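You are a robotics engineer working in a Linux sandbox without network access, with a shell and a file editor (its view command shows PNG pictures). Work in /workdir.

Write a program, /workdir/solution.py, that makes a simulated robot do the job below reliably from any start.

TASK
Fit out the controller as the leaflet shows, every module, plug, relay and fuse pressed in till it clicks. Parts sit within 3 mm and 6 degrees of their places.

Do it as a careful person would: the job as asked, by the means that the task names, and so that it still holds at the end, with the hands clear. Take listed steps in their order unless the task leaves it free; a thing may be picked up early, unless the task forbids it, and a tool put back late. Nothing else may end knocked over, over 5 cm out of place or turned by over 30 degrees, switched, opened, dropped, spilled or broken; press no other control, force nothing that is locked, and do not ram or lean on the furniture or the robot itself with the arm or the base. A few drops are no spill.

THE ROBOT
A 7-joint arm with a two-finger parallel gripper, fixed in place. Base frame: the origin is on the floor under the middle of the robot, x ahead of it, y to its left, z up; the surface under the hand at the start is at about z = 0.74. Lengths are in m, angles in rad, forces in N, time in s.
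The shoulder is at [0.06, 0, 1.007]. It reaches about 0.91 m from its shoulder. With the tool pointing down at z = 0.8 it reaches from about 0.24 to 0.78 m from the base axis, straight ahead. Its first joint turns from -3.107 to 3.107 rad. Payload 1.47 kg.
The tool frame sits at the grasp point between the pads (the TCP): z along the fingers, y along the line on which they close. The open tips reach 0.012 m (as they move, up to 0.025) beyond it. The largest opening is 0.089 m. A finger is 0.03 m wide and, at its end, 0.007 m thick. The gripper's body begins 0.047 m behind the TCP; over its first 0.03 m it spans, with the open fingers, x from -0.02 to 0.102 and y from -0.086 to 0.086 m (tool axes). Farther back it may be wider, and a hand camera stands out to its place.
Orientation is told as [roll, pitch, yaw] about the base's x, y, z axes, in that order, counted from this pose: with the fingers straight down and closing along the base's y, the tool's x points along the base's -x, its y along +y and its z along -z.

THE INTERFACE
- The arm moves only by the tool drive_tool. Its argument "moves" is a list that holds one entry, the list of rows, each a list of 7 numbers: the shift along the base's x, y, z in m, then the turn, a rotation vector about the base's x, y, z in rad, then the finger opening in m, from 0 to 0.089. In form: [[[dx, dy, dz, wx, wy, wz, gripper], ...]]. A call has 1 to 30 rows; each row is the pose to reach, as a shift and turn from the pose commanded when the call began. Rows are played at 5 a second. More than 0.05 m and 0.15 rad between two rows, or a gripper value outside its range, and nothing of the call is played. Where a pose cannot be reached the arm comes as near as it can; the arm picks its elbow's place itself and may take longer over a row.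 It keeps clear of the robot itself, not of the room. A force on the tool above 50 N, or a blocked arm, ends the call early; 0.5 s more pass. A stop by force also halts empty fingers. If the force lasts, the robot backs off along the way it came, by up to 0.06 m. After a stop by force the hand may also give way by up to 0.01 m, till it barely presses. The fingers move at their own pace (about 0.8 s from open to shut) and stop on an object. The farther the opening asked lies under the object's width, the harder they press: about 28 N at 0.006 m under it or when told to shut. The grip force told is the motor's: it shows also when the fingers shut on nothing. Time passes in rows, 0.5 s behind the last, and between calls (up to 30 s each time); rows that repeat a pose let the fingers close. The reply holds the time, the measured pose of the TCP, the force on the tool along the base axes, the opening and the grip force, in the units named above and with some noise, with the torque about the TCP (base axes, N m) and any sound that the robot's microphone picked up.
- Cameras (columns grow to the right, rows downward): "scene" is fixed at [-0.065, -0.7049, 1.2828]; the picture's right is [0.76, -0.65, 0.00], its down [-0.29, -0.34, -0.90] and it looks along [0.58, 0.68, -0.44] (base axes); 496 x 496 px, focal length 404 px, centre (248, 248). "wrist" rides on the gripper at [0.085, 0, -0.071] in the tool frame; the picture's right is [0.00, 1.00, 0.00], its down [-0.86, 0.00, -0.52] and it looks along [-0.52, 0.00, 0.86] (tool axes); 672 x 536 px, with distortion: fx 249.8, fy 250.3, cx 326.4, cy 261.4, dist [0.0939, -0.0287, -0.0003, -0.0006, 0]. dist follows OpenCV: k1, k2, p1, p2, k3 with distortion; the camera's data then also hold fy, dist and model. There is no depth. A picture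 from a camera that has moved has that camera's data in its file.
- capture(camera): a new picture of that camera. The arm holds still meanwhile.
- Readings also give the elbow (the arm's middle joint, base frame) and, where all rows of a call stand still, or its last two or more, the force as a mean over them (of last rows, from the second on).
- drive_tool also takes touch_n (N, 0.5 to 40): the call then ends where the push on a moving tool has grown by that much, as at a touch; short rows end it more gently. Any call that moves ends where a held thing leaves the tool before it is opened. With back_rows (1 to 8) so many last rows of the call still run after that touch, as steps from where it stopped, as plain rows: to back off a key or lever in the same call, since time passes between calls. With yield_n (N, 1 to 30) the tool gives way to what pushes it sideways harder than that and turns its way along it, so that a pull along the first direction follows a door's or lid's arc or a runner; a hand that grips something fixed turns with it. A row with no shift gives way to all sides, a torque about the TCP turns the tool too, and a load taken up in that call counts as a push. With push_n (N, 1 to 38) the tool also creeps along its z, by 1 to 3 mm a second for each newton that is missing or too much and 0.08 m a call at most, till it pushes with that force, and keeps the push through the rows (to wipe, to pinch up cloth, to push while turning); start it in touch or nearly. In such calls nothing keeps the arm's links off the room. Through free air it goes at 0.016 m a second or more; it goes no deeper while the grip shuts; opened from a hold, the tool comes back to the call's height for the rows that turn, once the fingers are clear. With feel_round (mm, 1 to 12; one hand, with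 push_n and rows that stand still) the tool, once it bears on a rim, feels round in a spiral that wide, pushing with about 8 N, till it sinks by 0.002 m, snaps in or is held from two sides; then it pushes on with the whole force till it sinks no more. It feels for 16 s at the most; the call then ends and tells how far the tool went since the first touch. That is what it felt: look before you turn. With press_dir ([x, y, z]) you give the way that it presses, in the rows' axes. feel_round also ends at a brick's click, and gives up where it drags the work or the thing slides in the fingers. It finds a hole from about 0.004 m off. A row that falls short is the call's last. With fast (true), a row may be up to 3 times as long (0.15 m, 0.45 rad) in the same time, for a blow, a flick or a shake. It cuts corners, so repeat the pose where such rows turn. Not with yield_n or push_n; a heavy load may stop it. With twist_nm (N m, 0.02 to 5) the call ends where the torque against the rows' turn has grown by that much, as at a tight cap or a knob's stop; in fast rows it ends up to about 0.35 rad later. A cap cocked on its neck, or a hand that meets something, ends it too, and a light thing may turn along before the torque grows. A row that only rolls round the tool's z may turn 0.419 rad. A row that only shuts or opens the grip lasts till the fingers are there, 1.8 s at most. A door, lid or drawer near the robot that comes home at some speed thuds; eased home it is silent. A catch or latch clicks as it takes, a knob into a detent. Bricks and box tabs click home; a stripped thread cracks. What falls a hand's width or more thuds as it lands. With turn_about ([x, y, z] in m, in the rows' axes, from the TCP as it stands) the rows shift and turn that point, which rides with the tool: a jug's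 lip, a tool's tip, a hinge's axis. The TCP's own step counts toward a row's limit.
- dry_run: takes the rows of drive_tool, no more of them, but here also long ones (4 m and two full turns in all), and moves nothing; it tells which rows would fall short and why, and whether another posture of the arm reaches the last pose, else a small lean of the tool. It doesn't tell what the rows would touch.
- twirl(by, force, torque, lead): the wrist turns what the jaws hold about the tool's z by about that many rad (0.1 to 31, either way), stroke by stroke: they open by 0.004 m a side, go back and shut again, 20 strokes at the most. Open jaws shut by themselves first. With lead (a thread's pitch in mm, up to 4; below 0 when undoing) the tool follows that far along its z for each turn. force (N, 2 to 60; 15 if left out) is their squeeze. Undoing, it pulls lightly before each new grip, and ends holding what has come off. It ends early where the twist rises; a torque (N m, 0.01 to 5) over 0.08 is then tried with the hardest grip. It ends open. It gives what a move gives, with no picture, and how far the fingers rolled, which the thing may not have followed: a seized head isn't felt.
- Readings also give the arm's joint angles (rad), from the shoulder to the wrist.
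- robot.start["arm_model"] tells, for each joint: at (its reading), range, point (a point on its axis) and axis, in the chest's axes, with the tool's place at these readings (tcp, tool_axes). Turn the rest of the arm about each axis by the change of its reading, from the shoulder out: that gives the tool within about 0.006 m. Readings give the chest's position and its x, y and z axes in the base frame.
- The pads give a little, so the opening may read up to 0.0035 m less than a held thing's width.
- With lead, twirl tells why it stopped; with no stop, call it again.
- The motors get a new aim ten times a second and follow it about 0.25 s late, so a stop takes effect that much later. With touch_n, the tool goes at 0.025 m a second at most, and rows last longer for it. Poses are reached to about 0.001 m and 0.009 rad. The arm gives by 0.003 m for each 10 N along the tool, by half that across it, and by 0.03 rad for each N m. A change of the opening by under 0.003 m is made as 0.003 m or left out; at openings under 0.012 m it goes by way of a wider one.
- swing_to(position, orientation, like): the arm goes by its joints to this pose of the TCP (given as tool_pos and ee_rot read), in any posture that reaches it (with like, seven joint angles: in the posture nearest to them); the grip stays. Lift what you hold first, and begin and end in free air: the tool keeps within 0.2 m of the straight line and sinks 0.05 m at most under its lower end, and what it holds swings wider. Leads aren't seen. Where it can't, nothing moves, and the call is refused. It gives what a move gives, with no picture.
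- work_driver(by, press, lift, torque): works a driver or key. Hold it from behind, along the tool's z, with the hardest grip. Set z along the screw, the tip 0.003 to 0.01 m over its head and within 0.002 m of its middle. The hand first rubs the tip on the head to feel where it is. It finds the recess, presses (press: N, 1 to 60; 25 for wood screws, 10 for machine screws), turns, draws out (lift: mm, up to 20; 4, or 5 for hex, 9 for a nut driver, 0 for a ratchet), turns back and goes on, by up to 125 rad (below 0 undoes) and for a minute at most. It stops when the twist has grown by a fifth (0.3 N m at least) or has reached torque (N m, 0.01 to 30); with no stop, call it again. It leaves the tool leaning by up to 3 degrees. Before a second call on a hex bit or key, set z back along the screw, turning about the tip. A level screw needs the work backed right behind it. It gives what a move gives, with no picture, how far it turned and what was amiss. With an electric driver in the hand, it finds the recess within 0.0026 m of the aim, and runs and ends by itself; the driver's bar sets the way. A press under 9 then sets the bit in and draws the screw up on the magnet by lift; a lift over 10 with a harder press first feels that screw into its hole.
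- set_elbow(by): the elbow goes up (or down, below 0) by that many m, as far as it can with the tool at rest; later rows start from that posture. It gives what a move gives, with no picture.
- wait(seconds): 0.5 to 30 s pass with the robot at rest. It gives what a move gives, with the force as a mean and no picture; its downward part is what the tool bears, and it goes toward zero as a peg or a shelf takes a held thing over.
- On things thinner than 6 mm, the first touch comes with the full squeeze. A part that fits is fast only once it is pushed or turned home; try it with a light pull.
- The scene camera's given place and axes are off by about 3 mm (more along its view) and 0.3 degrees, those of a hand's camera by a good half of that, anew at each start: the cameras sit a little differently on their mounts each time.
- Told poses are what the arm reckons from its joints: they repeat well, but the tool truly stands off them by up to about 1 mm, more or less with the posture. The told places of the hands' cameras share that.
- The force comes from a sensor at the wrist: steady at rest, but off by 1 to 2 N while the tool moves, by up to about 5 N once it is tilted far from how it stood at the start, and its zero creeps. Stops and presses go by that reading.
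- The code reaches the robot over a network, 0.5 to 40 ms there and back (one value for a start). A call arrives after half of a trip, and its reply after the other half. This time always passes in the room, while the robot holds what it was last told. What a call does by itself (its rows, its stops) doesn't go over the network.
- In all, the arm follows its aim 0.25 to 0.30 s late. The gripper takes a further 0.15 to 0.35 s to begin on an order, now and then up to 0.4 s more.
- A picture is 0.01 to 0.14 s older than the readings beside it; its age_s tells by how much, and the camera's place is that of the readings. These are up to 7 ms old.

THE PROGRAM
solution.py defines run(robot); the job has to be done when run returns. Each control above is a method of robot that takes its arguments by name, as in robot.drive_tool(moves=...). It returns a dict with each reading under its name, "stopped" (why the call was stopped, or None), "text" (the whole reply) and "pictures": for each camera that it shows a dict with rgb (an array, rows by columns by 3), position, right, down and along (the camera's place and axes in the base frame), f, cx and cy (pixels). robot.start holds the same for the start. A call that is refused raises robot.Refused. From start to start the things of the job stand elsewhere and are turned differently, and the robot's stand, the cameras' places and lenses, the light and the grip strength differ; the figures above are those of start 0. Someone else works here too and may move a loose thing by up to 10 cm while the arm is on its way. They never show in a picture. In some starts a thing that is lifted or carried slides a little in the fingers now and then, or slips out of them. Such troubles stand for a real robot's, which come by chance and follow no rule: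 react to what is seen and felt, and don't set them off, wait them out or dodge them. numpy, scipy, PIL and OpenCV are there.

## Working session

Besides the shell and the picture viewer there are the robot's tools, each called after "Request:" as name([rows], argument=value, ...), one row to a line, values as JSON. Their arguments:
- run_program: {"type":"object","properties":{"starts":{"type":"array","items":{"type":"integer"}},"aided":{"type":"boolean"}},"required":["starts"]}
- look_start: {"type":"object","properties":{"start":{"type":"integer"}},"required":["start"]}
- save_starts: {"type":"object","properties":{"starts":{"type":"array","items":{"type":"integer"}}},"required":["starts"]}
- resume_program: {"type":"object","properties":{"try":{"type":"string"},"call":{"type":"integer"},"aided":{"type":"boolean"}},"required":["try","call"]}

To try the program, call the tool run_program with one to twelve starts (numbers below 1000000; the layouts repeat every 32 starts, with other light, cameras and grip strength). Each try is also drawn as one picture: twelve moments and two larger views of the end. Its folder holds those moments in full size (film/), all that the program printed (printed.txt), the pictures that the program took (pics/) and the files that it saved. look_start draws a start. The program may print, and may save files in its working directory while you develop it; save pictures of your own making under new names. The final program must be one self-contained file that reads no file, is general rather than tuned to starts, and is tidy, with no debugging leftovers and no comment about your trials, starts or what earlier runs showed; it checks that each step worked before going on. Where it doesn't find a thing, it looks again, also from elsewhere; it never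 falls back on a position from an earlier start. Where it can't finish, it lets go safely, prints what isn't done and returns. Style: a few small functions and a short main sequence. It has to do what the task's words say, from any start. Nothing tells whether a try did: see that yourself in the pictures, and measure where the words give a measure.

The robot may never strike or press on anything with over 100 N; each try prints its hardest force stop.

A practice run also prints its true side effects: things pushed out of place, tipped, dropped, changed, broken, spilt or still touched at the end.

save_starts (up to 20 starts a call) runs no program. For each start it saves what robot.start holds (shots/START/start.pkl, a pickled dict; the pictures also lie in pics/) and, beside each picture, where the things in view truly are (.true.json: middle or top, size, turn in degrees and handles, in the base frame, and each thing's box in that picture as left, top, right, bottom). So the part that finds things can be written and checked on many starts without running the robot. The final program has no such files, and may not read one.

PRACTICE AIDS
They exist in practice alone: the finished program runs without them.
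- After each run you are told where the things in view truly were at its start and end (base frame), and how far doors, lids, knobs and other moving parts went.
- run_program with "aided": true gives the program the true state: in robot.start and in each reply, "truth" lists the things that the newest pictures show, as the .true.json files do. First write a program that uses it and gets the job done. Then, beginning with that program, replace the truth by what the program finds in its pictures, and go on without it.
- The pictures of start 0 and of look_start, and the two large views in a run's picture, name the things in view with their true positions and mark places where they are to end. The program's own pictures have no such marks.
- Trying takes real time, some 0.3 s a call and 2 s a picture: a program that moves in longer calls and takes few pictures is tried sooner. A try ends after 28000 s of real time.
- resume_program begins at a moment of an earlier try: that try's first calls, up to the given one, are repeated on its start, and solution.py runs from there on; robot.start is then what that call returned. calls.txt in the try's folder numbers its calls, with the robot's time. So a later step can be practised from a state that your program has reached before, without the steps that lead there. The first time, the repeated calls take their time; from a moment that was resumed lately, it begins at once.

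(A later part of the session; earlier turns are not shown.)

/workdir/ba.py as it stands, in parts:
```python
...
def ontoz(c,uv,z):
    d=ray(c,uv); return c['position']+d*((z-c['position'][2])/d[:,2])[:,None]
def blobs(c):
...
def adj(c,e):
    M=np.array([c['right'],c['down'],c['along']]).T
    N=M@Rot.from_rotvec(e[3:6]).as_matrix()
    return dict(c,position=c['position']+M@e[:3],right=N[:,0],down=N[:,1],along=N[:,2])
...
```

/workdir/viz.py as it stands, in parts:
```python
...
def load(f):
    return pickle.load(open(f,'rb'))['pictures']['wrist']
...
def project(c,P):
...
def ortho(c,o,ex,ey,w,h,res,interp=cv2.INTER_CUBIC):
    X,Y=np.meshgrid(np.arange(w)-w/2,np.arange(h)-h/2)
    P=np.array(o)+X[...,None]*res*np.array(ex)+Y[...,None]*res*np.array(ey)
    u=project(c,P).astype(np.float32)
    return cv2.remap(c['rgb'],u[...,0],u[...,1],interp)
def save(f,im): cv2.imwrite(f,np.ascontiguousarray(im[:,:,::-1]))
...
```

View /workdir/v/a.png

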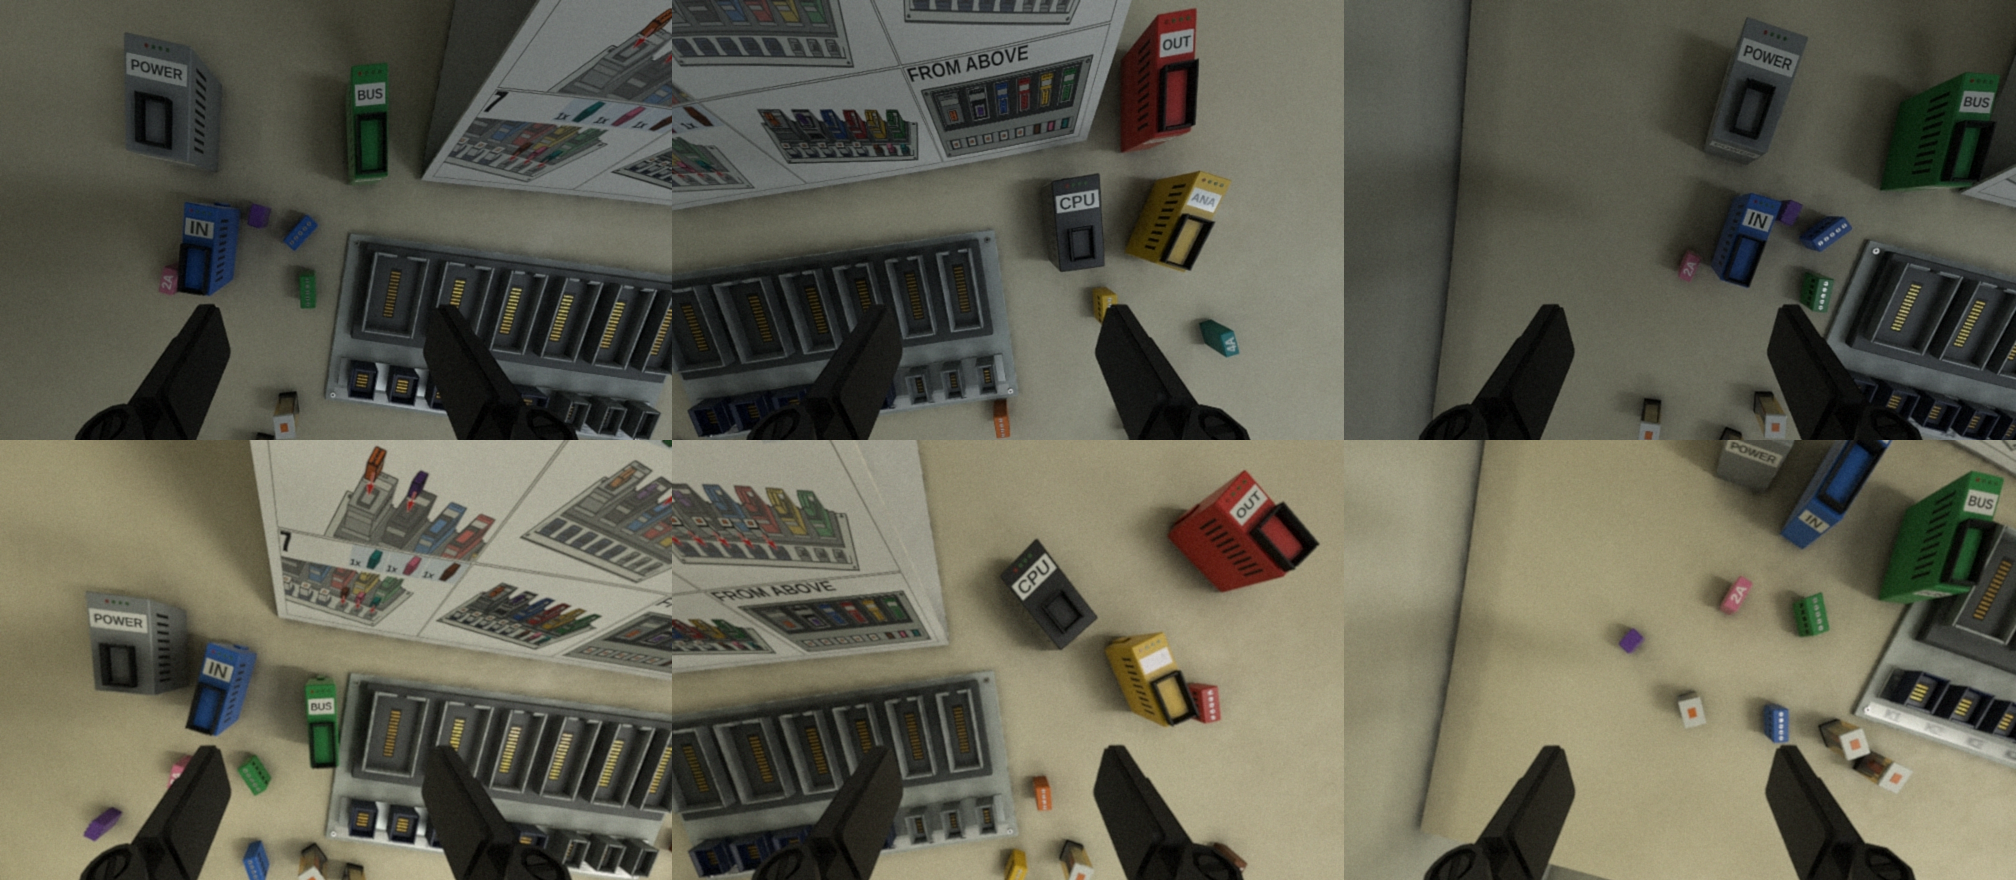

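```bash
cd /workdir; cat > dims.py <<'EOF'
from ba import *
e=np.load('cam4.npy')
T=pickle.load(open('runs/006_start4/b0.pkl','rb'))['truth']
def views_of(k):
    V=[]
    for r in ('006','005'):
        for j in range(4):
            try: c=adj(load(f'runs/{r}_start4/p{k}_{j}.pkl'),e)
            except FileNotFoundError: continue
            u=project(c,np.array([T[k]['centre']]))[0]
            if 60<u[0]<610 and 30<u[1]<330: V.append(c)
    return V
def frame(k):
    R=Rot.from_euler('z',T[k]['yaw']+90,degrees=True).as_matrix(); o=np.array(T[k]['centre']); o[2]=0.74
    return R,o
def grid(im,res,step=0.01):
    im=(255*(im/255.)**0.7).astype('uint8'); h,w=im.shape[:2]; n=step/res
    for k in range(-9,10):
        for t in range(0,max(h,w),8):
            cv2.line(im,(int(w/2+k*n),t),(int(w/2+k*n),t+1),(255,0,0) if k==0 else (255,255,0)); cv2.line(im,(t,int(h/2+k*n)),(t+1,int(h/2+k*n)),(255,0,0) if k==0 else (255,255,0))
    return im
if __name__=='__main__':
    rows=[]
    for k in (4,2):
        R,o=frame(k); V=views_of(k); row=[]
        for c in V[:3]: row.append(grid(ortho(c,o+[0,0,0.055],-R[:,1],-R[:,0],330,600,0.00016),0.00016))
        for c in V[1:4]: row.append(grid(ortho(c,o+R@[0.0385,0,0.03],R[:,1],-R[:,2],330,600,0.00016),0.00016))
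        rows.append(np.hstack(row))
    save('v/a.png',np.vstack(rows))
EOF
python3 dims.py
```

```text
(no output)
```

View /workdir/v/a.png

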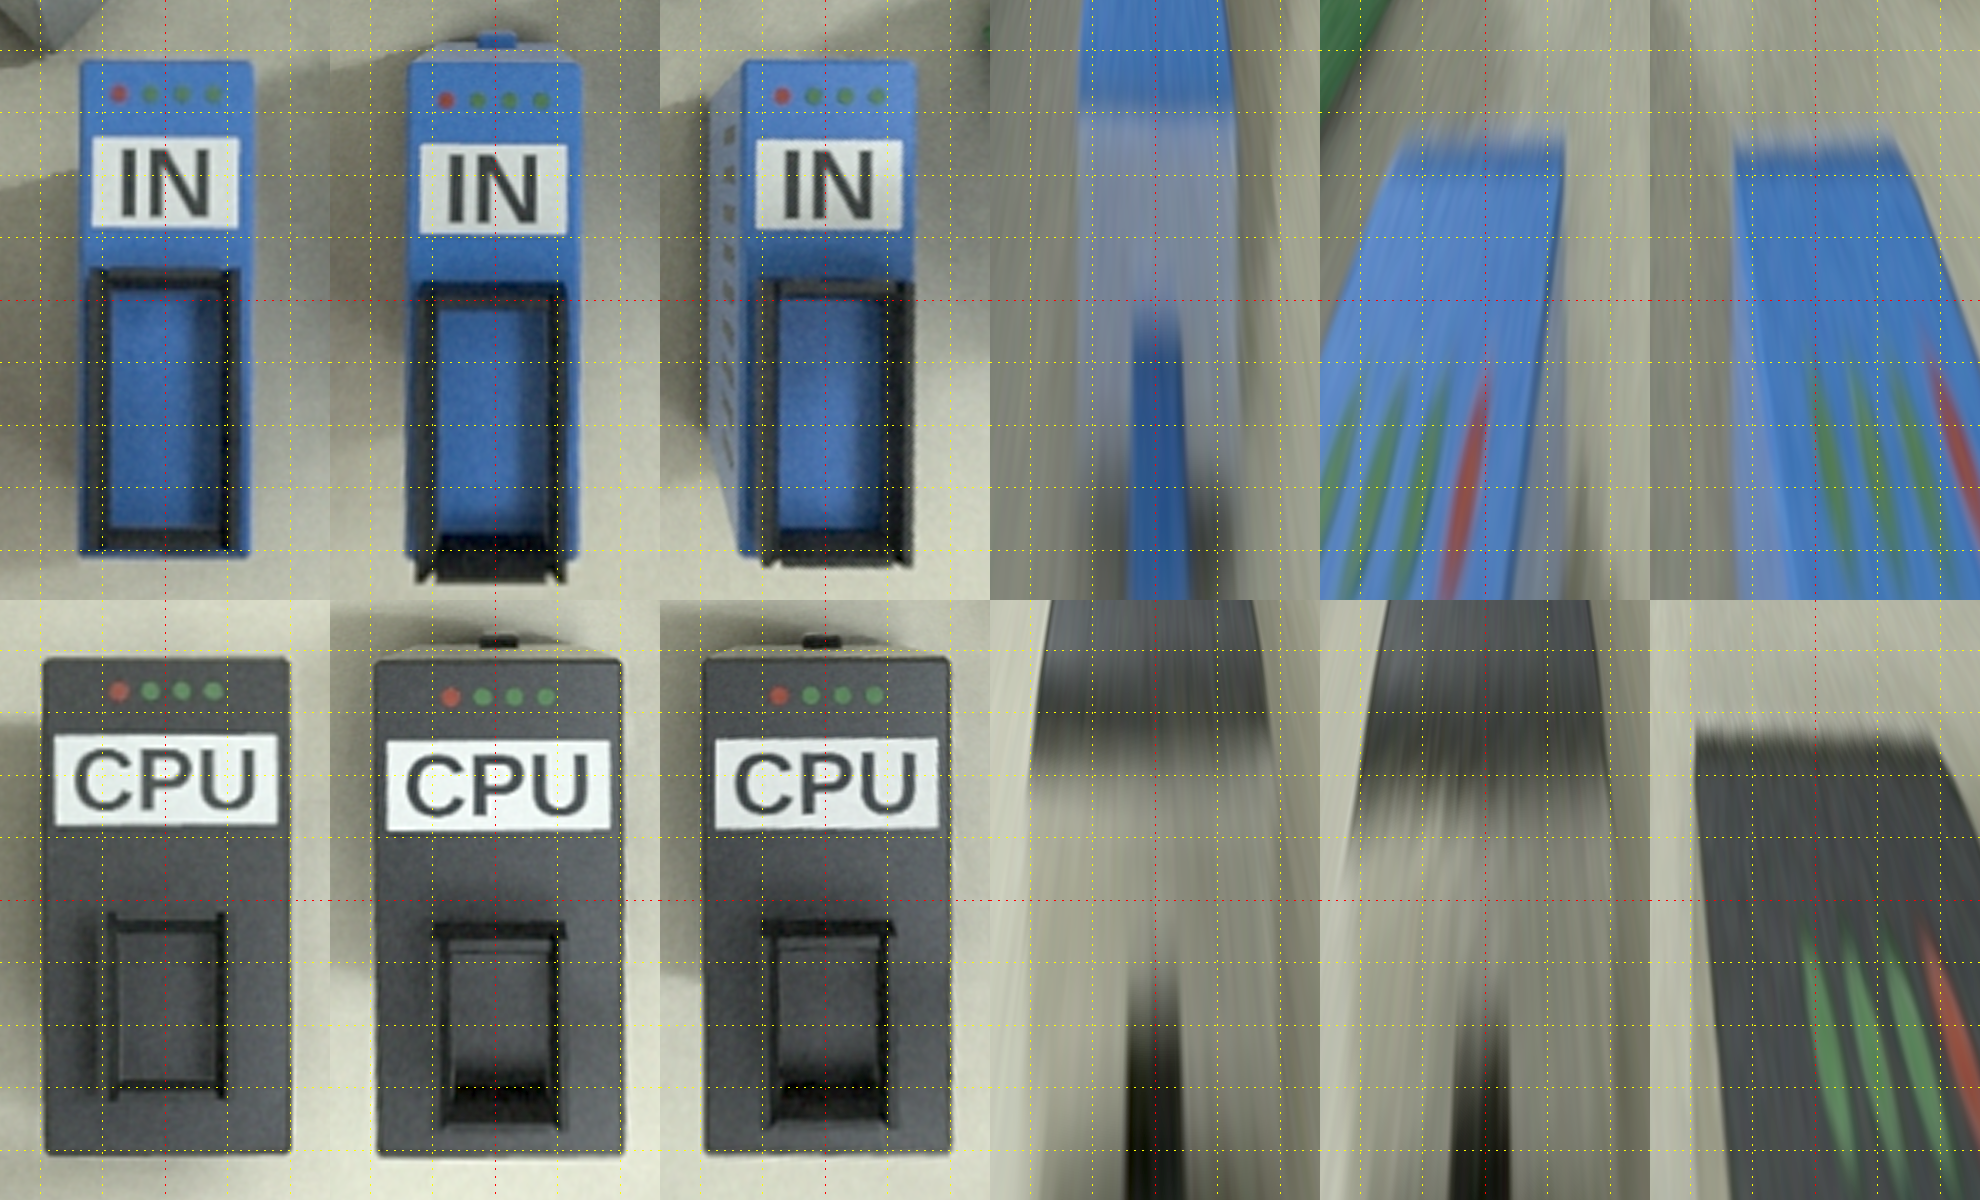

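```bash
mkdir -p /workdir/src; cd /workdir; cat > dims2.py <<'EOF'
from dims import *
import itertools
def edges(lo,hi,n=10,only_top=False):
    lo=np.array(lo);hi=np.array(hi); P=[];D=[];N1=[];N2=[];I=np.eye(3)
    for a in range(3):
        b,c=(a+1)%3,(a+2)%3
        for s,t in itertools.product((0,1),(0,1)):
            if only_top and not((b==2 and s) or (c==2 and t)): continue
            for f in np.linspace(0.12,0.88,n):
                p=np.zeros(3); p[a]=lo[a]+f*(hi[a]-lo[a]); p[b]=(lo,hi)[s][b]; p[c]=(lo,hi)[t][c]
                P.append(p);D.append(I[a]);N1.append(I[b]*(2*s-1));N2.append(I[c]*(2*t-1))
    return [np.array(v) for v in (P,D,N1,N2)]
def pts(c,R,o,lo,hi,r,top):
    P,D,N1,N2=edges(lo,hi,only_top=top); P=P@R.T+o; D=D@R.T;N1=N1@R.T;N2=N2@R.T
    v=c['position']-P; v/=np.linalg.norm(v,axis=1)[:,None]; c1=(v*N1).sum(1);c2=(v*N2).sum(1)
    m=np.cross(D,v); m/=np.linalg.norm(m,axis=1)[:,None]; m*=np.sign((m*(N1+N2)).sum(1))[:,None]
    crease=np.minimum(c1,c2)>0.1; m[crease]=(N1+N2)[crease]/2**.5
    use=np.maximum(c1,c2)>0.3
    if not top: use&=~crease
    return P-r*(N1+N2)+r*m,D,use
def match(c,P,D,rng):
    u=project(c,P); t=project(c,P+1e-4*D)-u; t/=np.linalg.norm(t,axis=1)[:,None]+1e-12; n=t[:,::-1]*[1,-1]
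    s=np.arange(-rng-.5,rng+.6,.25); im=cv2.GaussianBlur(c['rgb'].astype('f4'),(0,0),0.7)
    pr=0
    for k in (-1,0,1):
        q=(u[:,None]+s[:,None]*n[:,None]+k*t[:,None]).astype('f4'); pr=pr+cv2.remap(im,q[...,0],q[...,1],cv2.INTER_CUBIC)/3
    g=np.linalg.norm(pr[:,4:]-pr[:,:-4],axis=2); s=s[2:-2]; j=(g*np.exp(-s**2/2/rng**2)).argmax(1)
    w=np.exp(-((s[None]-s[j][:,None])/0.8)**2)*np.maximum(g-0.6*g[np.arange(len(j)),j][:,None],0); d=(w*s).sum(1)/(w.sum(1)+1e-9)
    return u+d[:,None]*n,n,(g[np.arange(len(j)),j]>10)&(j>0)&(j<len(s)-1)
def fit(V,R,o,t0,boxes,show=None):
    t=np.r_[0,0,0,t0].astype(float)
    def geo(t,c):
        Rr=Rot.from_euler('z',t[2]/1000).as_matrix()@R; oo=o+[t[0]/1000,t[1]/1000,0]
        L=[pts(c,Rr,oo,np.array(lo)/1000,np.array(hi)/1000,r/1000,top) for lo,hi,r,top in boxes(t[3:])]
        return [np.concatenate(x) for x in zip(*L)]
    for rng in (4,3,2,1.5,1.5):
        M=[]
        for c in V:
            P,D,use=geo(t,c); q,n,ok=match(c,P,D,rng); M.append((q,n,ok&use))
        f=lambda t:np.concatenate([((project(c,geo(t,c)[0])-q)*n).sum(1)[ok] for c,(q,n,ok) in zip(V,M)]+[(t[3:]-t0)/20])
        r=least_squares(f,t,loss='cauchy',f_scale=0.4,diff_step=None,max_nfev=8); t=r.x
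    print(t,len(r.fun),np.median(np.abs(r.fun)).round(2))
    return t
if __name__=='__main__':
    for k,d in [(1,[28,16,26]),(3,[22,14,26]),(11,[36,16,26])]:
        R,o=frame(k); print(T[k]['name']); fit(views_of(k),R,o,d,lambda t:[([-t[0]/2,-t[1]/2,0],[t[0]/2,t[1]/2,t[2]],1,False)])
    for k,w,f in [(4,28,[-17,43,23]),(10,28,[-17,43,23]),(2,40,[-14,29,21]),(0,48,[-14,35,23])]:
        R,o=frame(k); o=o-R[:,0]*0.0015; print(T[k]['name'])
        fit(views_of(k),R,o,[80,w,55,20,14.4,w-4,56]+f+[63],lambda t:[([-t[0]/2,-t[1]/2,0],[t[0]/2,t[1]/2,t[2]],1,False),([t[3]-t[4]/2,-t[5]/2,55],[t[3]+t[4]/2,t[5]/2,t[6]],0,True),([t[7]-t[8]/2,-t[9]/2,55],[t[7]+t[8]/2,t[9]/2,t[10]],0,False)])
    rows=[]
    R,o=frame(13); V=views_of(13)
    r1=[grid(ortho(c,o+[0,0,0.0365],-R[:,1],-R[:,0],400,400,0.000125),0.000125) for c in V[:4]]
    r2=[grid(ortho(c,o+R@p,ex,-R[:,2],400,400,0.000125),0.000125) for c,p,ex in zip(V[1:5],[[.014,0,.02],[0,.011,.02],[0,-.011,.02],[-.014,0,.02]],[R[:,1],-R[:,0],R[:,0],-R[:,1]])]
    r3=[]
    for k in (1,3):
        R,o=frame(k); r3+=[grid(ortho(c,o+[0,0,0.026],-R[:,1],-R[:,0],400,400,0.000125),0.000125) for c in views_of(k)[:2]]
    save('v/a.png',np.vstack([np.hstack(r) for r in (r1,r2,r3)]))
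EOF
python3 dims2.py
```

```text
orange supply plug
[ 1.29  0.05 12.5  28.21 15.75 25.67] 289 0.22
purple memory key
[ 0.19 -0.25  4.28 21.94 14.19 26.02] 262 0.23
green terminal plug
[ 0.94 -0.05 -5.07 35.64 15.66 26.68] 265 0.2
blue input module
[ -0.02   0.12  -6.89  79.59  27.57  56.82  19.97  14.14  23.07  56.98 -15.86  42.41  22.92  63.5 ] 858 0.26
green bus module
[  0.11  -0.28   7.56  79.58  27.47  57.37  19.87  14.09  23.08  56.63 -16.17  42.16  22.86  63.26] 548 0.21
black processor module
[  0.49  -0.38   5.11  79.45  39.72  56.24  19.82  14.16  35.06  56.8  -15.64  26.83  21.    63.25] 832 0.21
grey power module
[  1.19  -0.05   9.05  79.27  46.58  56.34  21.12  14.38  43.42  55.51 -14.92  34.93  22.86  62.02] 505 0.15
```

View /workdir/v/a.png

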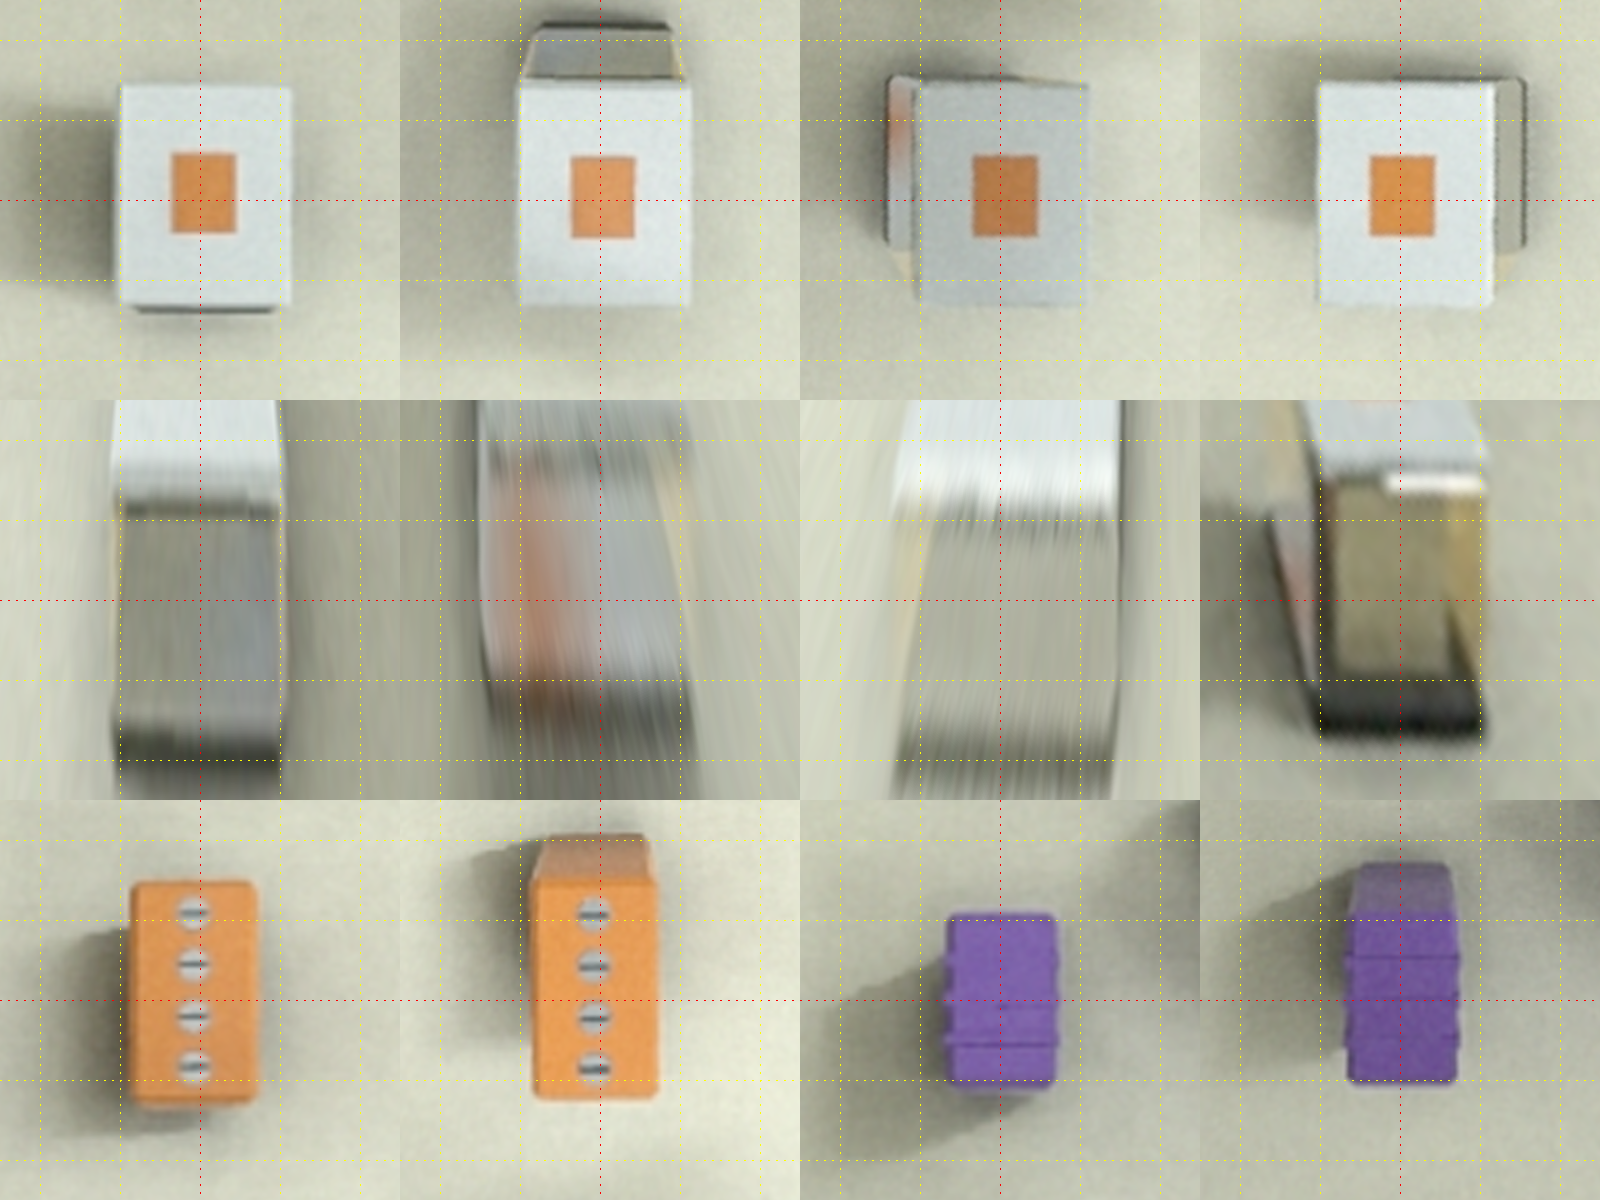

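```bash
cd /workdir; cat > dims3.py <<'EOF'
from dims2 import *
V=[adj(c,e) for c in views]+[adj(load(f'runs/005_start4/b{i}.pkl'),e) for i in range(18)]
def near(o,d=0.2):
    out=[]
    for c in V:
        u=project(c,np.array([o]))[0]
        if 40<u[0]<630 and 30<u[1]<280 and np.linalg.norm(c['position']-o)<d: out.append(c)
    return out
I=np.eye(3)
for o,d in [([0.6439,-0.00985,0.74],[87,35,24]),([0.6439,0.1163,0.74],[87,55,24]),([0.5389,0.04013,0.74],[35,29,27]),([0.5389,-0.139,0.74],[35,21,27])]:
    o=np.array(o); fit(near(o+[0,0,0.02]),I,o,d,lambda t:[([-t[0]/2,-t[1]/2,10],[t[0]/2,t[1]/2,t[2]],0,True)])
W=[adj(load(f'runs/004_start4/{n}.pkl'),e) for n in ('c1','c2','b7')]
r1=[grid(ortho(W[0],[0.5389-0.0175,-0.11,0.755],[0,-1,0],[0,0,-1],900,300,0.00015),0.00015),grid(ortho(W[2],[0.6439-0.0435,-0.03,0.755],[0,-1,0],[0,0,-1],900,300,0.00015),0.00015)]
r2=[grid(ortho(c,[0.5389,-0.11,0.768],[0,-1,0],[-1,0,0],900,300,0.00015),0.00015) for c in (V[13],V[18+13])]
save('v/a.png',np.vstack([np.hstack(r1),np.hstack(r2)]))
c=adj(load('runs/006_start4/p1_0.pkl'),e)
cs=[adj(load(f'runs/{r}_start4/p{k}_{j}.pkl'),e) for r,k,j in [('006',1,0),('006',1,1),('006',1,2),('006',1,3),('005',1,0),('005',1,1),('005',9,0),('005',9,1),('005',9,2)]]
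ims=[ortho(c,[0.56,-0.42,0.766],[0,-1,0],[-1,0,0],300,300,0.0007) for c in cs[:6]]
save('v/b.png',np.hstack(ims))
EOF
python3 dims3.py
```

```text
[ 0.92  0.12  0.51 87.06 35.1  26.17] 370 0.08
[ 0.9  -0.04  1.12 86.9  55.08 26.39] 260 0.18
[ 0.99  0.02  1.62 34.55 28.77 26.25] 446 0.25
[ 1.04  0.84  1.37 31.76 19.38 26.36] 356 0.1
```

View /workdir/v/a.png

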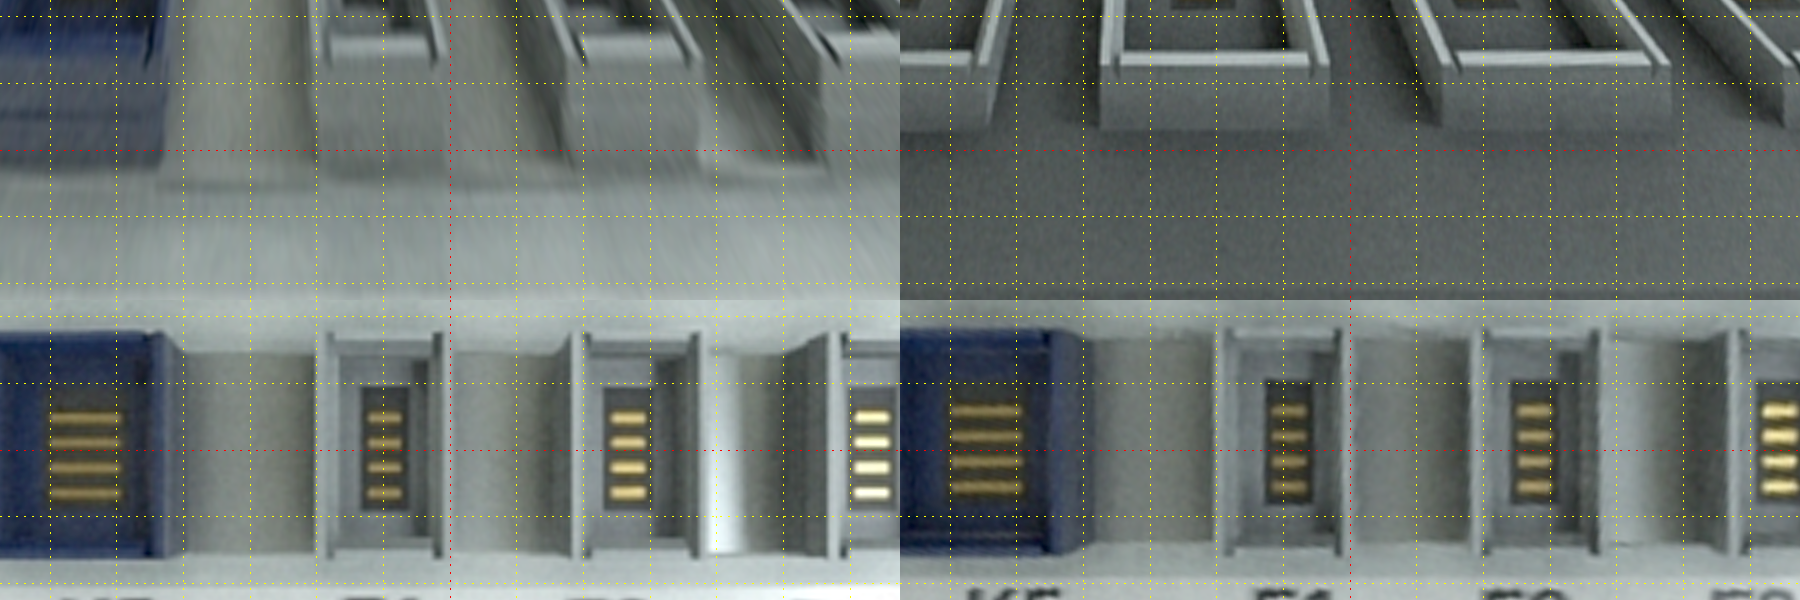

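View /workdir/v/b.png

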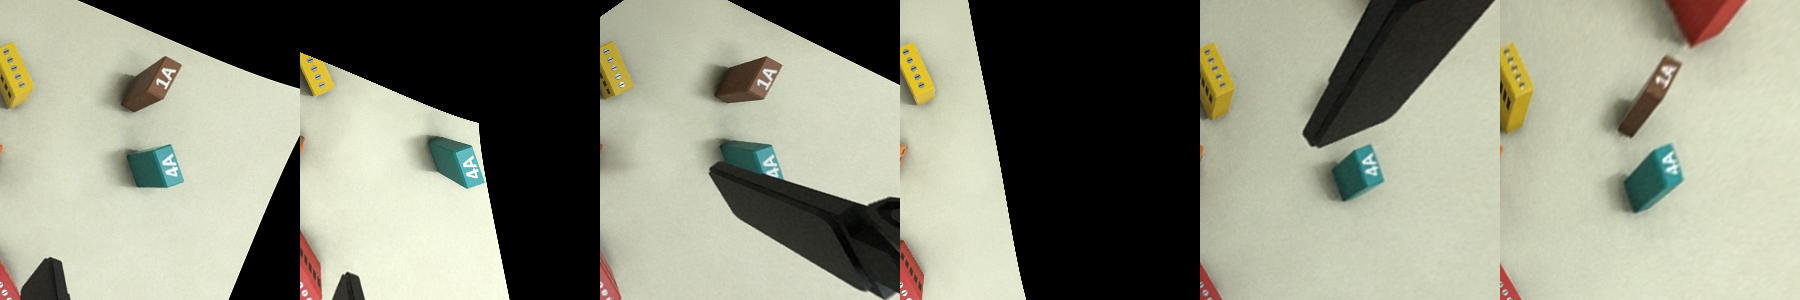

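```bash
cd /workdir; cat > dims4.py <<'EOF'
from dims2 import *
cs=[adj(load(f'runs/{r}_start4/p{k}_{j}.pkl'),e) for r,k,j in [('006',1,0),('006',1,1),('006',1,2),('005',1,0),('005',1,1)]]
for o,yaw,use in [([0.553,-0.425,0.74],15,[0,1,3,4]),([0.607,-0.423,0.74],-30,[0,2,4])]:
    R=Rot.from_euler('z',yaw,degrees=True).as_matrix(); o=np.array(o); d=[26,13,30]
    for it in range(4):
        t=fit([cs[i] for i in use],R,o,d,lambda t:[([-t[0]/2,-t[1]/2,0],[t[0]/2,t[1]/2,t[2]],1,False)])
        o=o+[t[0]/1000,t[1]/1000,0]; R=Rot.from_euler('z',t[2]/1000).as_matrix()@R
    print(o*1000)
EOF
python3 dims4.py
```

```text
[  -1.02   -3.82 -229.66   24.67   18.61   23.67] 124 0.43
[ -3.39  -2.18 305.31  27.65  12.15  27.93] 178 0.21
[ 0.29 -0.76 -0.31 27.74 13.72 27.87] 199 0.21
[ 0.01  0.01 -0.47 27.73 13.7  27.89] 199 0.21
[ 548.89 -431.75  740.  ]
[  0.16  -1.78 267.96  20.69  13.49  28.42] 108 0.24
[  1.06  -0.58 -29.44  22.39  13.91  27.83] 106 0.18
[ 1.39 -0.19  6.3  25.88 13.38 28.8 ] 107 0.1
[   0.81   -2.8  -222.62   27.61   13.86   27.89] 173 0.17
[ 610.42 -428.34  740.  ]
```

```bash
cd /workdir; cat > src/10_model.py <<'EOF'
"""Fit out the controller: modules, supply plug and key, terminal plugs, relays, fuses."""
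import itertools
from collections import namedtuple

import cv2
import numpy as np
from scipy import ndimage
from scipy.optimize import least_squares
from scipy.spatial.transform import Rotation

MM = 0.001
TABLE = 0.74
UP = np.array([0.0, 0.0, 1.0])

# ---------------------------------------------------------------- geometry

Box = namedtuple("Box", "pose half")


def pose(position=(0, 0, 0), axes=np.eye(3)):
    matrix = np.eye(4)
    matrix[:3, :3], matrix[:3, 3] = axes, position
    return matrix


def turn(vector):
    return Rotation.from_rotvec(vector).as_matrix()


def turn_between(start, end):
    return Rotation.from_matrix(end[:3, :3] @ start[:3, :3].T).as_rotvec()


def inverse(frame):
    return pose(-frame[:3, 3] @ frame[:3, :3], frame[:3, :3].T)


def apply(frame, points):
    return np.asarray(points) @ frame[:3, :3].T + frame[:3, 3]


def shifted(frame, shift):
    return pose(frame[:3, 3] + shift, frame[:3, :3])


def unit(vectors):
    return vectors / (np.linalg.norm(vectors, axis=-1, keepdims=True) + 1e-12)


def heading(vector):
    return np.arctan2(vector[1], vector[0])


def span(low, high):
    """The box between two corners given in mm."""
    low, high = np.array(low) * MM, np.array(high) * MM
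    return Box(pose((low + high) / 2), np.abs(high - low) / 2)


def placed(frame, boxes):
    return [Box(frame @ box.pose, box.half) for box in boxes]


def corners(box):
    return apply(box.pose, np.array(list(itertools.product((-1, 1), repeat=3))) * box.half)


def surface(box, step):
    """Points on a box's faces, about a step apart."""
    ticks = [np.linspace(-1, 1, int(2 * h / step) + 2) for h in box.half]
    grid = np.stack(np.meshgrid(*ticks), -1).reshape(-1, 3)
    return apply(box.pose, grid[np.abs(grid).max(1) == 1] * box.half)


def distances(points, box):
    """How far points lie outside a box (below 0 inside it)."""
    over = np.abs(apply(inverse(box.pose), points)) - box.half
    return np.linalg.norm(np.maximum(over, 0), axis=-1) + np.minimum(over.max(-1), 0)


def clearance(points, boxes):
    """The least distance from any of the points to any of the boxes, 0.05 at most."""
    low, high = points.min(0), points.max(0)
    least = 0.05
    for box in boxes:
        reach = np.abs(box.pose[:3, :3]) @ box.half + least
        if np.all(box.pose[:3, 3] + reach > low) and np.all(box.pose[:3, 3] - reach < high):
            least = min(least, distances(points, box).min())
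    return least


def hidden(eye, points, boxes):
    """Which points have a box between them and the eye."""
    blocked = np.zeros(len(points), bool)
    for box in boxes:
        origin = apply(inverse(box.pose), eye)
        ray = (points - eye) @ box.pose[:3, :3] + 1e-12
        a, b = (-box.half - origin) / ray, (box.half - origin) / ray
        enter, leave = np.minimum(a, b).max(1), np.maximum(a, b).min(1)
        blocked |= (enter < leave) & (enter < 1) & (leave > 0)
    return blocked


# ---------------------------------------------------------------- the kit and the leaflet's steps
# A part's frame is at its middle: x towards the board's rear, z up. The board's frame is on the
# table under the middle of the module row. Sizes and seats (the middle of a foot) are in mm.

Kind = namedtuple("Kind", "name family colour size depth seats")


def module(name, colour, width, y):
    return Kind(name, "module", colour, np.array([80, width, 56]) * MM, 10 * MM, [(0, y, 16)])


def plug(name, colour, length, width, y):
    return Kind(name, "plug", colour, np.array([length, width, 26]) * MM, 7 * MM, [(-16, y, 72)])


def fuse(name, colour, y):
    return Kind(name, "fuse", colour, np.array([28, 14, 28]) * MM, 8 * MM, [(-105, y, 18)])


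RELAY = Kind("relay", "relay", "relay", np.array([28, 22, 36]) * MM, 8 * MM,
             [(-105, y, 18) for y in (152, 106, 60, 14, -32)])
STEPS = [
    [module("power module", "grey", 48, 136), module("processor module", "black", 40, 68)],
    [module("input module", "blue", 28, 10), module("output module", "red", 28, -42),
     module("analogue module", "yellow", 28, -94), module("bus module", "green", 28, -146)],
    [plug("supply plug", "orange", 28, 16, 136), plug("memory key", "purple", 22, 14, 68)],
    [plug("blue plug", "blue", 36, 16, 10), plug("red plug", "red", 36, 16, -42),
     plug("yellow plug", "yellow", 36, 16, -94), plug("green plug", "green", 36, 16, -146)],
    [RELAY],
    [fuse("1 A fuse", "brown", -80), fuse("2 A fuse", "pink", -119), fuse("4 A fuse", "teal", -158)],
]
KINDS = [kind for step in STEPS for kind in step]
BOARD = [span((-140, -183, 0), (58, 183, 3)), span((-62, -170, 0), (46, 170, 16)),
         span((-44, -164, 0), (44, 164, 26)), span((-123, -169, 0), (-87, 167, 26))]


def bulk(kind):
    """The boxes that a part fills, in its own frame."""
    boxes = [Box(pose(), kind.size / 2)]
    if kind.family == "module":
        boxes += [socket_frame(kind), span((40, -4, -28), (43, 4, -4))]
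    return boxes


def socket_frame(kind):
    """The collar on a module's top that takes its plug."""
    guest = next(k for k in KINDS if k.family == "plug" and k.seats[0][1] == kind.seats[0][1])
    x, y = guest.size[:2] / MM / 2 + 3.3
    return span((-16 - x, -y, 28), (-16 + x, y, 35))


def seat_pose(board, kind, seat):
    return board @ pose(np.array(seat) * MM + UP * kind.size[2] / 2)


EOF
cat > src/20_arm.py <<'EOF'
# ---------------------------------------------------------------- the hand and the arm

OPEN = 0.089
LEVEL = np.diag([-1.0, 1.0, -1.0])
CAMERA = np.array([0.085, 0.0, -0.071])
SHOULDER = np.array([0.06, 0.0, 1.007])


class Trouble(Exception):
    """A step did not work out as planned."""


def attitude(yaw, pitch):
    """Tool axes with the camera ahead along yaw and the fingers leaning ahead by pitch."""
    return Rotation.from_euler("ZY", [yaw, -pitch]).as_matrix() @ np.diag([1.0, -1.0, -1.0])


def tip_length(gap):
    """How far the fingertips reach beyond the TCP; they swing on links."""
    return np.sqrt(0.055 ** 2 - (gap / 2 - 0.009) ** 2) - 0.030


def finger_boxes(gap):
    y, tip = gap / 2 / MM, tip_length(gap) / MM
    pieces = [(15.5, y, y + 7, tip - 42, tip), (9.5, y, y + 13.5, tip - 45, tip - 12),
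              (16, y, y + 18, tip - 58, tip - 40), (12, y, y + 32, tip - 72, tip - 55)]
    return [span((-x, side * inner, top), (x, side * outer, end))
            for x, inner, outer, top, end in pieces for side in (-1, 1)]


def body_boxes(gap):
    y = gap / 2 / MM + 44
    return [span((-8, -y, -85), (8, y, -52)), span((-22, -52, -80), (22, 52, -47)),
            span((-38, -52, -160), (38, 52, -80)), span((-58, -22, -120), (-30, 22, -72)),
            span((-44, -44, -260), (44, 44, -160))]


CAMERA_BOXES = [span((76, -16, -98), (112, 16, -61)), span((35, -8, -125), (80, 8, -85))]


def stretch(tool):
    """The distance from the shoulder to the wrist; the arm is straight at 0.649."""
    flange = tool[:3, 3] - 0.247 * tool[:3, 2] - SHOULDER
    along = flange @ tool[:3, 2]
    return np.hypot(along, np.sqrt(flange @ flange - along ** 2) - 0.076)


class Kinematics:
    """The arm's joints, as told at the start."""

    def __init__(self, start):
        model, chest = start["arm_model"], np.array(start["chest position"])
        self.at = np.array(model["at"])
        self.range = np.array(model["range"])
        self.points, self.axes = np.array(model["point"]) + chest, unit(np.array(model["axis"]))
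        self.tool = pose(np.array(model["tcp"]) + chest,
                         Rotation.from_matrix(np.transpose(model["tool_axes"])).as_matrix())

    def forward(self, joints):
        frame, axes, points = pose(), [], []
        for axis, point, spin in zip(self.axes, self.points, turn(self.axes * (joints - self.at)[:, None])):
            axes.append(frame[:3, :3] @ axis)
            points.append(apply(frame, point))
            frame = frame @ pose(point - spin @ point, spin)
        tool = frame @ self.tool
        return tool, np.vstack([np.cross(axes, tool[:3, 3] - points).T, np.transpose(axes)])

    def solve(self, goal):
        """Joints for a tool pose with the elbow up and the wrist untwisted, or None."""
        bearing = heading(goal[:3, 3] - 0.247 * goal[:3, 2] - SHOULDER)
        yaw = heading([-goal[1, 1], goal[0, 1]])
        joints = np.array([bearing, 0.2, 0, 1.6, 0, 1.2, (bearing - yaw + np.pi) % (2 * np.pi) - np.pi])
        ease = np.array([1, 1, 0.3, 1, 0.6, 1, 1])
        for _ in range(60):
            tool, jacobian = self.forward(joints)
            error = np.r_[goal[:3, 3] - tool[:3, 3], turn_between(tool, goal)]
            if np.abs(error).max() < 3e-4:
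                inside = (joints > self.range[:, 0] + 0.1) & (joints < self.range[:, 1] - 0.1)
                return joints if inside.all() else None
            jacobian = jacobian * ease
            step = ease * (jacobian.T @ np.linalg.solve(jacobian @ jacobian.T + 1e-4 * np.eye(6), error))
            joints = joints + step * min(1, 0.3 / np.abs(step).max())
        return None


class Arm:
    """Moves the tool to poses of the base frame and keeps the newest readings."""

    def __init__(self, robot):
        self.robot, self.kinematics = robot, Kinematics(robot.start)
        self.opening = min(OPEN, robot.start["finger_gap"])
        self.note(robot.start)
        self.aim = self.tool

    def note(self, reply):
        self.reply = reply
        self.tool = pose(reply["tool_pos"], Rotation.from_euler("xyz", reply["ee_rot"]).as_matrix() @ LEVEL)
        self.gap, self.force = reply["finger_gap"], np.array(reply["force"])

    def play(self, rows, **options):
        rows = [[float(v) for v in row] + [float(self.opening)] for row in rows]
        self.note(self.robot.drive_tool(moves=[rows], **options))

    def is_at(self, goal):
        return (np.linalg.norm(goal[:3, 3] - self.tool[:3, 3]) < 0.003
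                and np.linalg.norm(turn_between(self.tool, goal)) < 0.03)

    def drive(self, goal, step=0.04, **options):
        """Go straight to a pose; tell whether the tool got there."""
        way = np.r_[goal[:3, 3] - self.tool[:3, 3], turn_between(self.aim, goal)]
        count = int(max(np.linalg.norm(way[:3]) / step, np.linalg.norm(way[3:]) / 0.13)) + 1
        count = min(count, 29)
        self.play([way * k / count for k in range(1, count + 1)] + [way], **options)
        arrived = self.is_at(goal) and not self.reply["stopped"]
        self.aim = goal if arrived else self.tool
        return arrived

    def swing(self, goal):
        """Go to a pose by the joints, into the plain posture; tell whether the tool got there."""
        joints = self.kinematics.solve(goal)
        if joints is None:
            return False
        angles = Rotation.from_matrix(goal[:3, :3] @ LEVEL).as_euler("xyz")
        try:
            self.note(self.robot.swing_to(position=goal[:3, 3].tolist(), orientation=angles.tolist(),
                                          like=joints.tolist()))
        except self.robot.Refused:
            return False
        arrived = self.is_at(goal) and not self.reply["stopped"]
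        self.aim = goal if arrived else self.tool
        return arrived

    def set_fingers(self, opening):
        self.opening = float(np.clip(opening, 0, OPEN))
        self.play([np.zeros(6)])


EOF
cat > exp1.py <<'EOF'
import pickle
np.set_printoptions(precision=2,suppress=True,linewidth=200)
NAMES={'grey power module':'power module','orange supply plug':'supply plug','black processor module':'processor module','purple memory key':'memory key','blue input module':'input module','blue terminal plug':'blue plug','red output module':'output module','red terminal plug':'red plug','yellow analogue module':'analogue module','yellow terminal plug':'yellow plug','green bus module':'bus module','green terminal plug':'green plug','plug-in relay':'relay'}
def tpose(t,kind):
    R=turn(UP*np.radians(t['yaw']+90)); p=np.array(t['centre']); p[2]=t['foot_top_z'][0]+kind.size[2]/2
    if kind.family=='module': p=p-R[:,0]*0.0015
    return pose(p,R)
def extra(r): return [l for l in r['text'].split('\n') if not l.startswith(('time','tool_pos','ee_rot','force:','torque:','finger_gap','gripper_force','joint','elbow','chest'))]
def run(robot):
    arm=Arm(robot); board=pose([0.645,-0.02,TABLE]); n=[0]
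    def snap():
        r=dict(robot.capture(camera='wrist')); r['tool']=arm.tool; r['gap']=arm.gap; pickle.dump(r,open(f'c{n[0]:03d}.pkl','wb')); n[0]+=1; return r
    arm.swing(pose([0.5,0,0.95],attitude(0,0.2)))
    T=robot.start['truth']
    todo=[(k,0) for k in KINDS[:12]]+[(RELAY,i) for i in range(4)]
    for kind,si in todo:
        idx=[i for i,t in enumerate(T) if NAMES[t['name']]==kind.name][si]
        def plan(t):
            P=tpose(t,kind); yaw=heading(P[:3,0])
            for pitch in np.arange(0.15 if kind is RELAY else 0.05,0.9,0.05):
                R=attitude(yaw,pitch); H=kind.size[2]
                zt=max(kind.depth+0.003+0.0155*np.sin(pitch),H-0.026)
                tip=P[:3,3]+UP*(zt-H/2)+P[:3,0]*(H-zt)/2*np.tan(pitch)
                G=pose(tip-R[:,2]*tip_length(kind.size[1]),R)
                if stretch(G)<0.635 and stretch(shifted(G,UP*0.1))<0.638: return P,G,pitch
            return None,None,None
        P,G,pitch=plan(T[idx])
        if G is None: print('skip',kind.name); continue
        arm.set_fingers(kind.size[1]+0.014)
        arm.swing(shifted(G,UP*0.1)); T=snap()['truth']; P,G,pitch=plan(T[idx]); arm.drive(shifted(G,UP*0.06))
        ok=arm.drive(G,touch_n=6); snap()
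        arm.set_fingers(kind.size[1]-0.008); held=inverse(arm.tool)@P; held[1,3]=0
        print('==',kind.name,'pitch',round(pitch,2),ok,'gap',arm.gap,arm.reply['gripper_force'],arm.force,extra(arm.reply)); snap()
        up=shifted(G,UP*0.105); ok=arm.drive(up); print(' lift',ok,arm.gap,extra(arm.reply))
        S=seat_pose(board,kind,kind.seats[si])@inverse(held)
        over=shifted(S,UP*(up[2,3]-S[2,3]+(0.01 if kind.family=='plug' else 0)))
        ok=arm.swing(over); print(' carry',ok,arm.gap,extra(arm.reply))
        arm.drive(shifted(S,UP*(kind.depth+0.004))); snap()
        log=[]
        for d in np.r_[np.arange(kind.depth+0.001,0,-0.002),np.arange(0,-0.012,-0.001)]:
            arm.play([np.r_[0,0,d-(log[-1][0]/1000 if log else kind.depth+0.004),0,0,0]]*3)
            log.append((d*1000,(arm.tool[2,3]-S[2,3])*1000,*arm.force)); e=[x for x in extra(arm.reply) if 'mean' not in x]
            if e: print('  ',np.array(log[-1]),e)
            if arm.force[2]>32 or any('click' in x for x in e): break
        print('  '+' '.join(f'{a:.0f}/{b:.1f}/{z:.0f}' for a,b,x,y,z in log),'lateral',arm.force[:2])
        arm.aim=arm.tool
        arm.drive(shifted(arm.tool,UP*max(0,arm.force[2])*0.0003)); arm.set_fingers(kind.size[1]+0.008); arm.drive(over); T=snap()['truth']; print('  end',T[idx]['centre'],T[idx]['yaw'],T[idx]['tilt'],T[idx]['foot_top_z'])
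EOF
cat src/10_model.py src/20_arm.py exp1.py > solution.py; python3 -c "
import solution"
```

```text
(no output)
```

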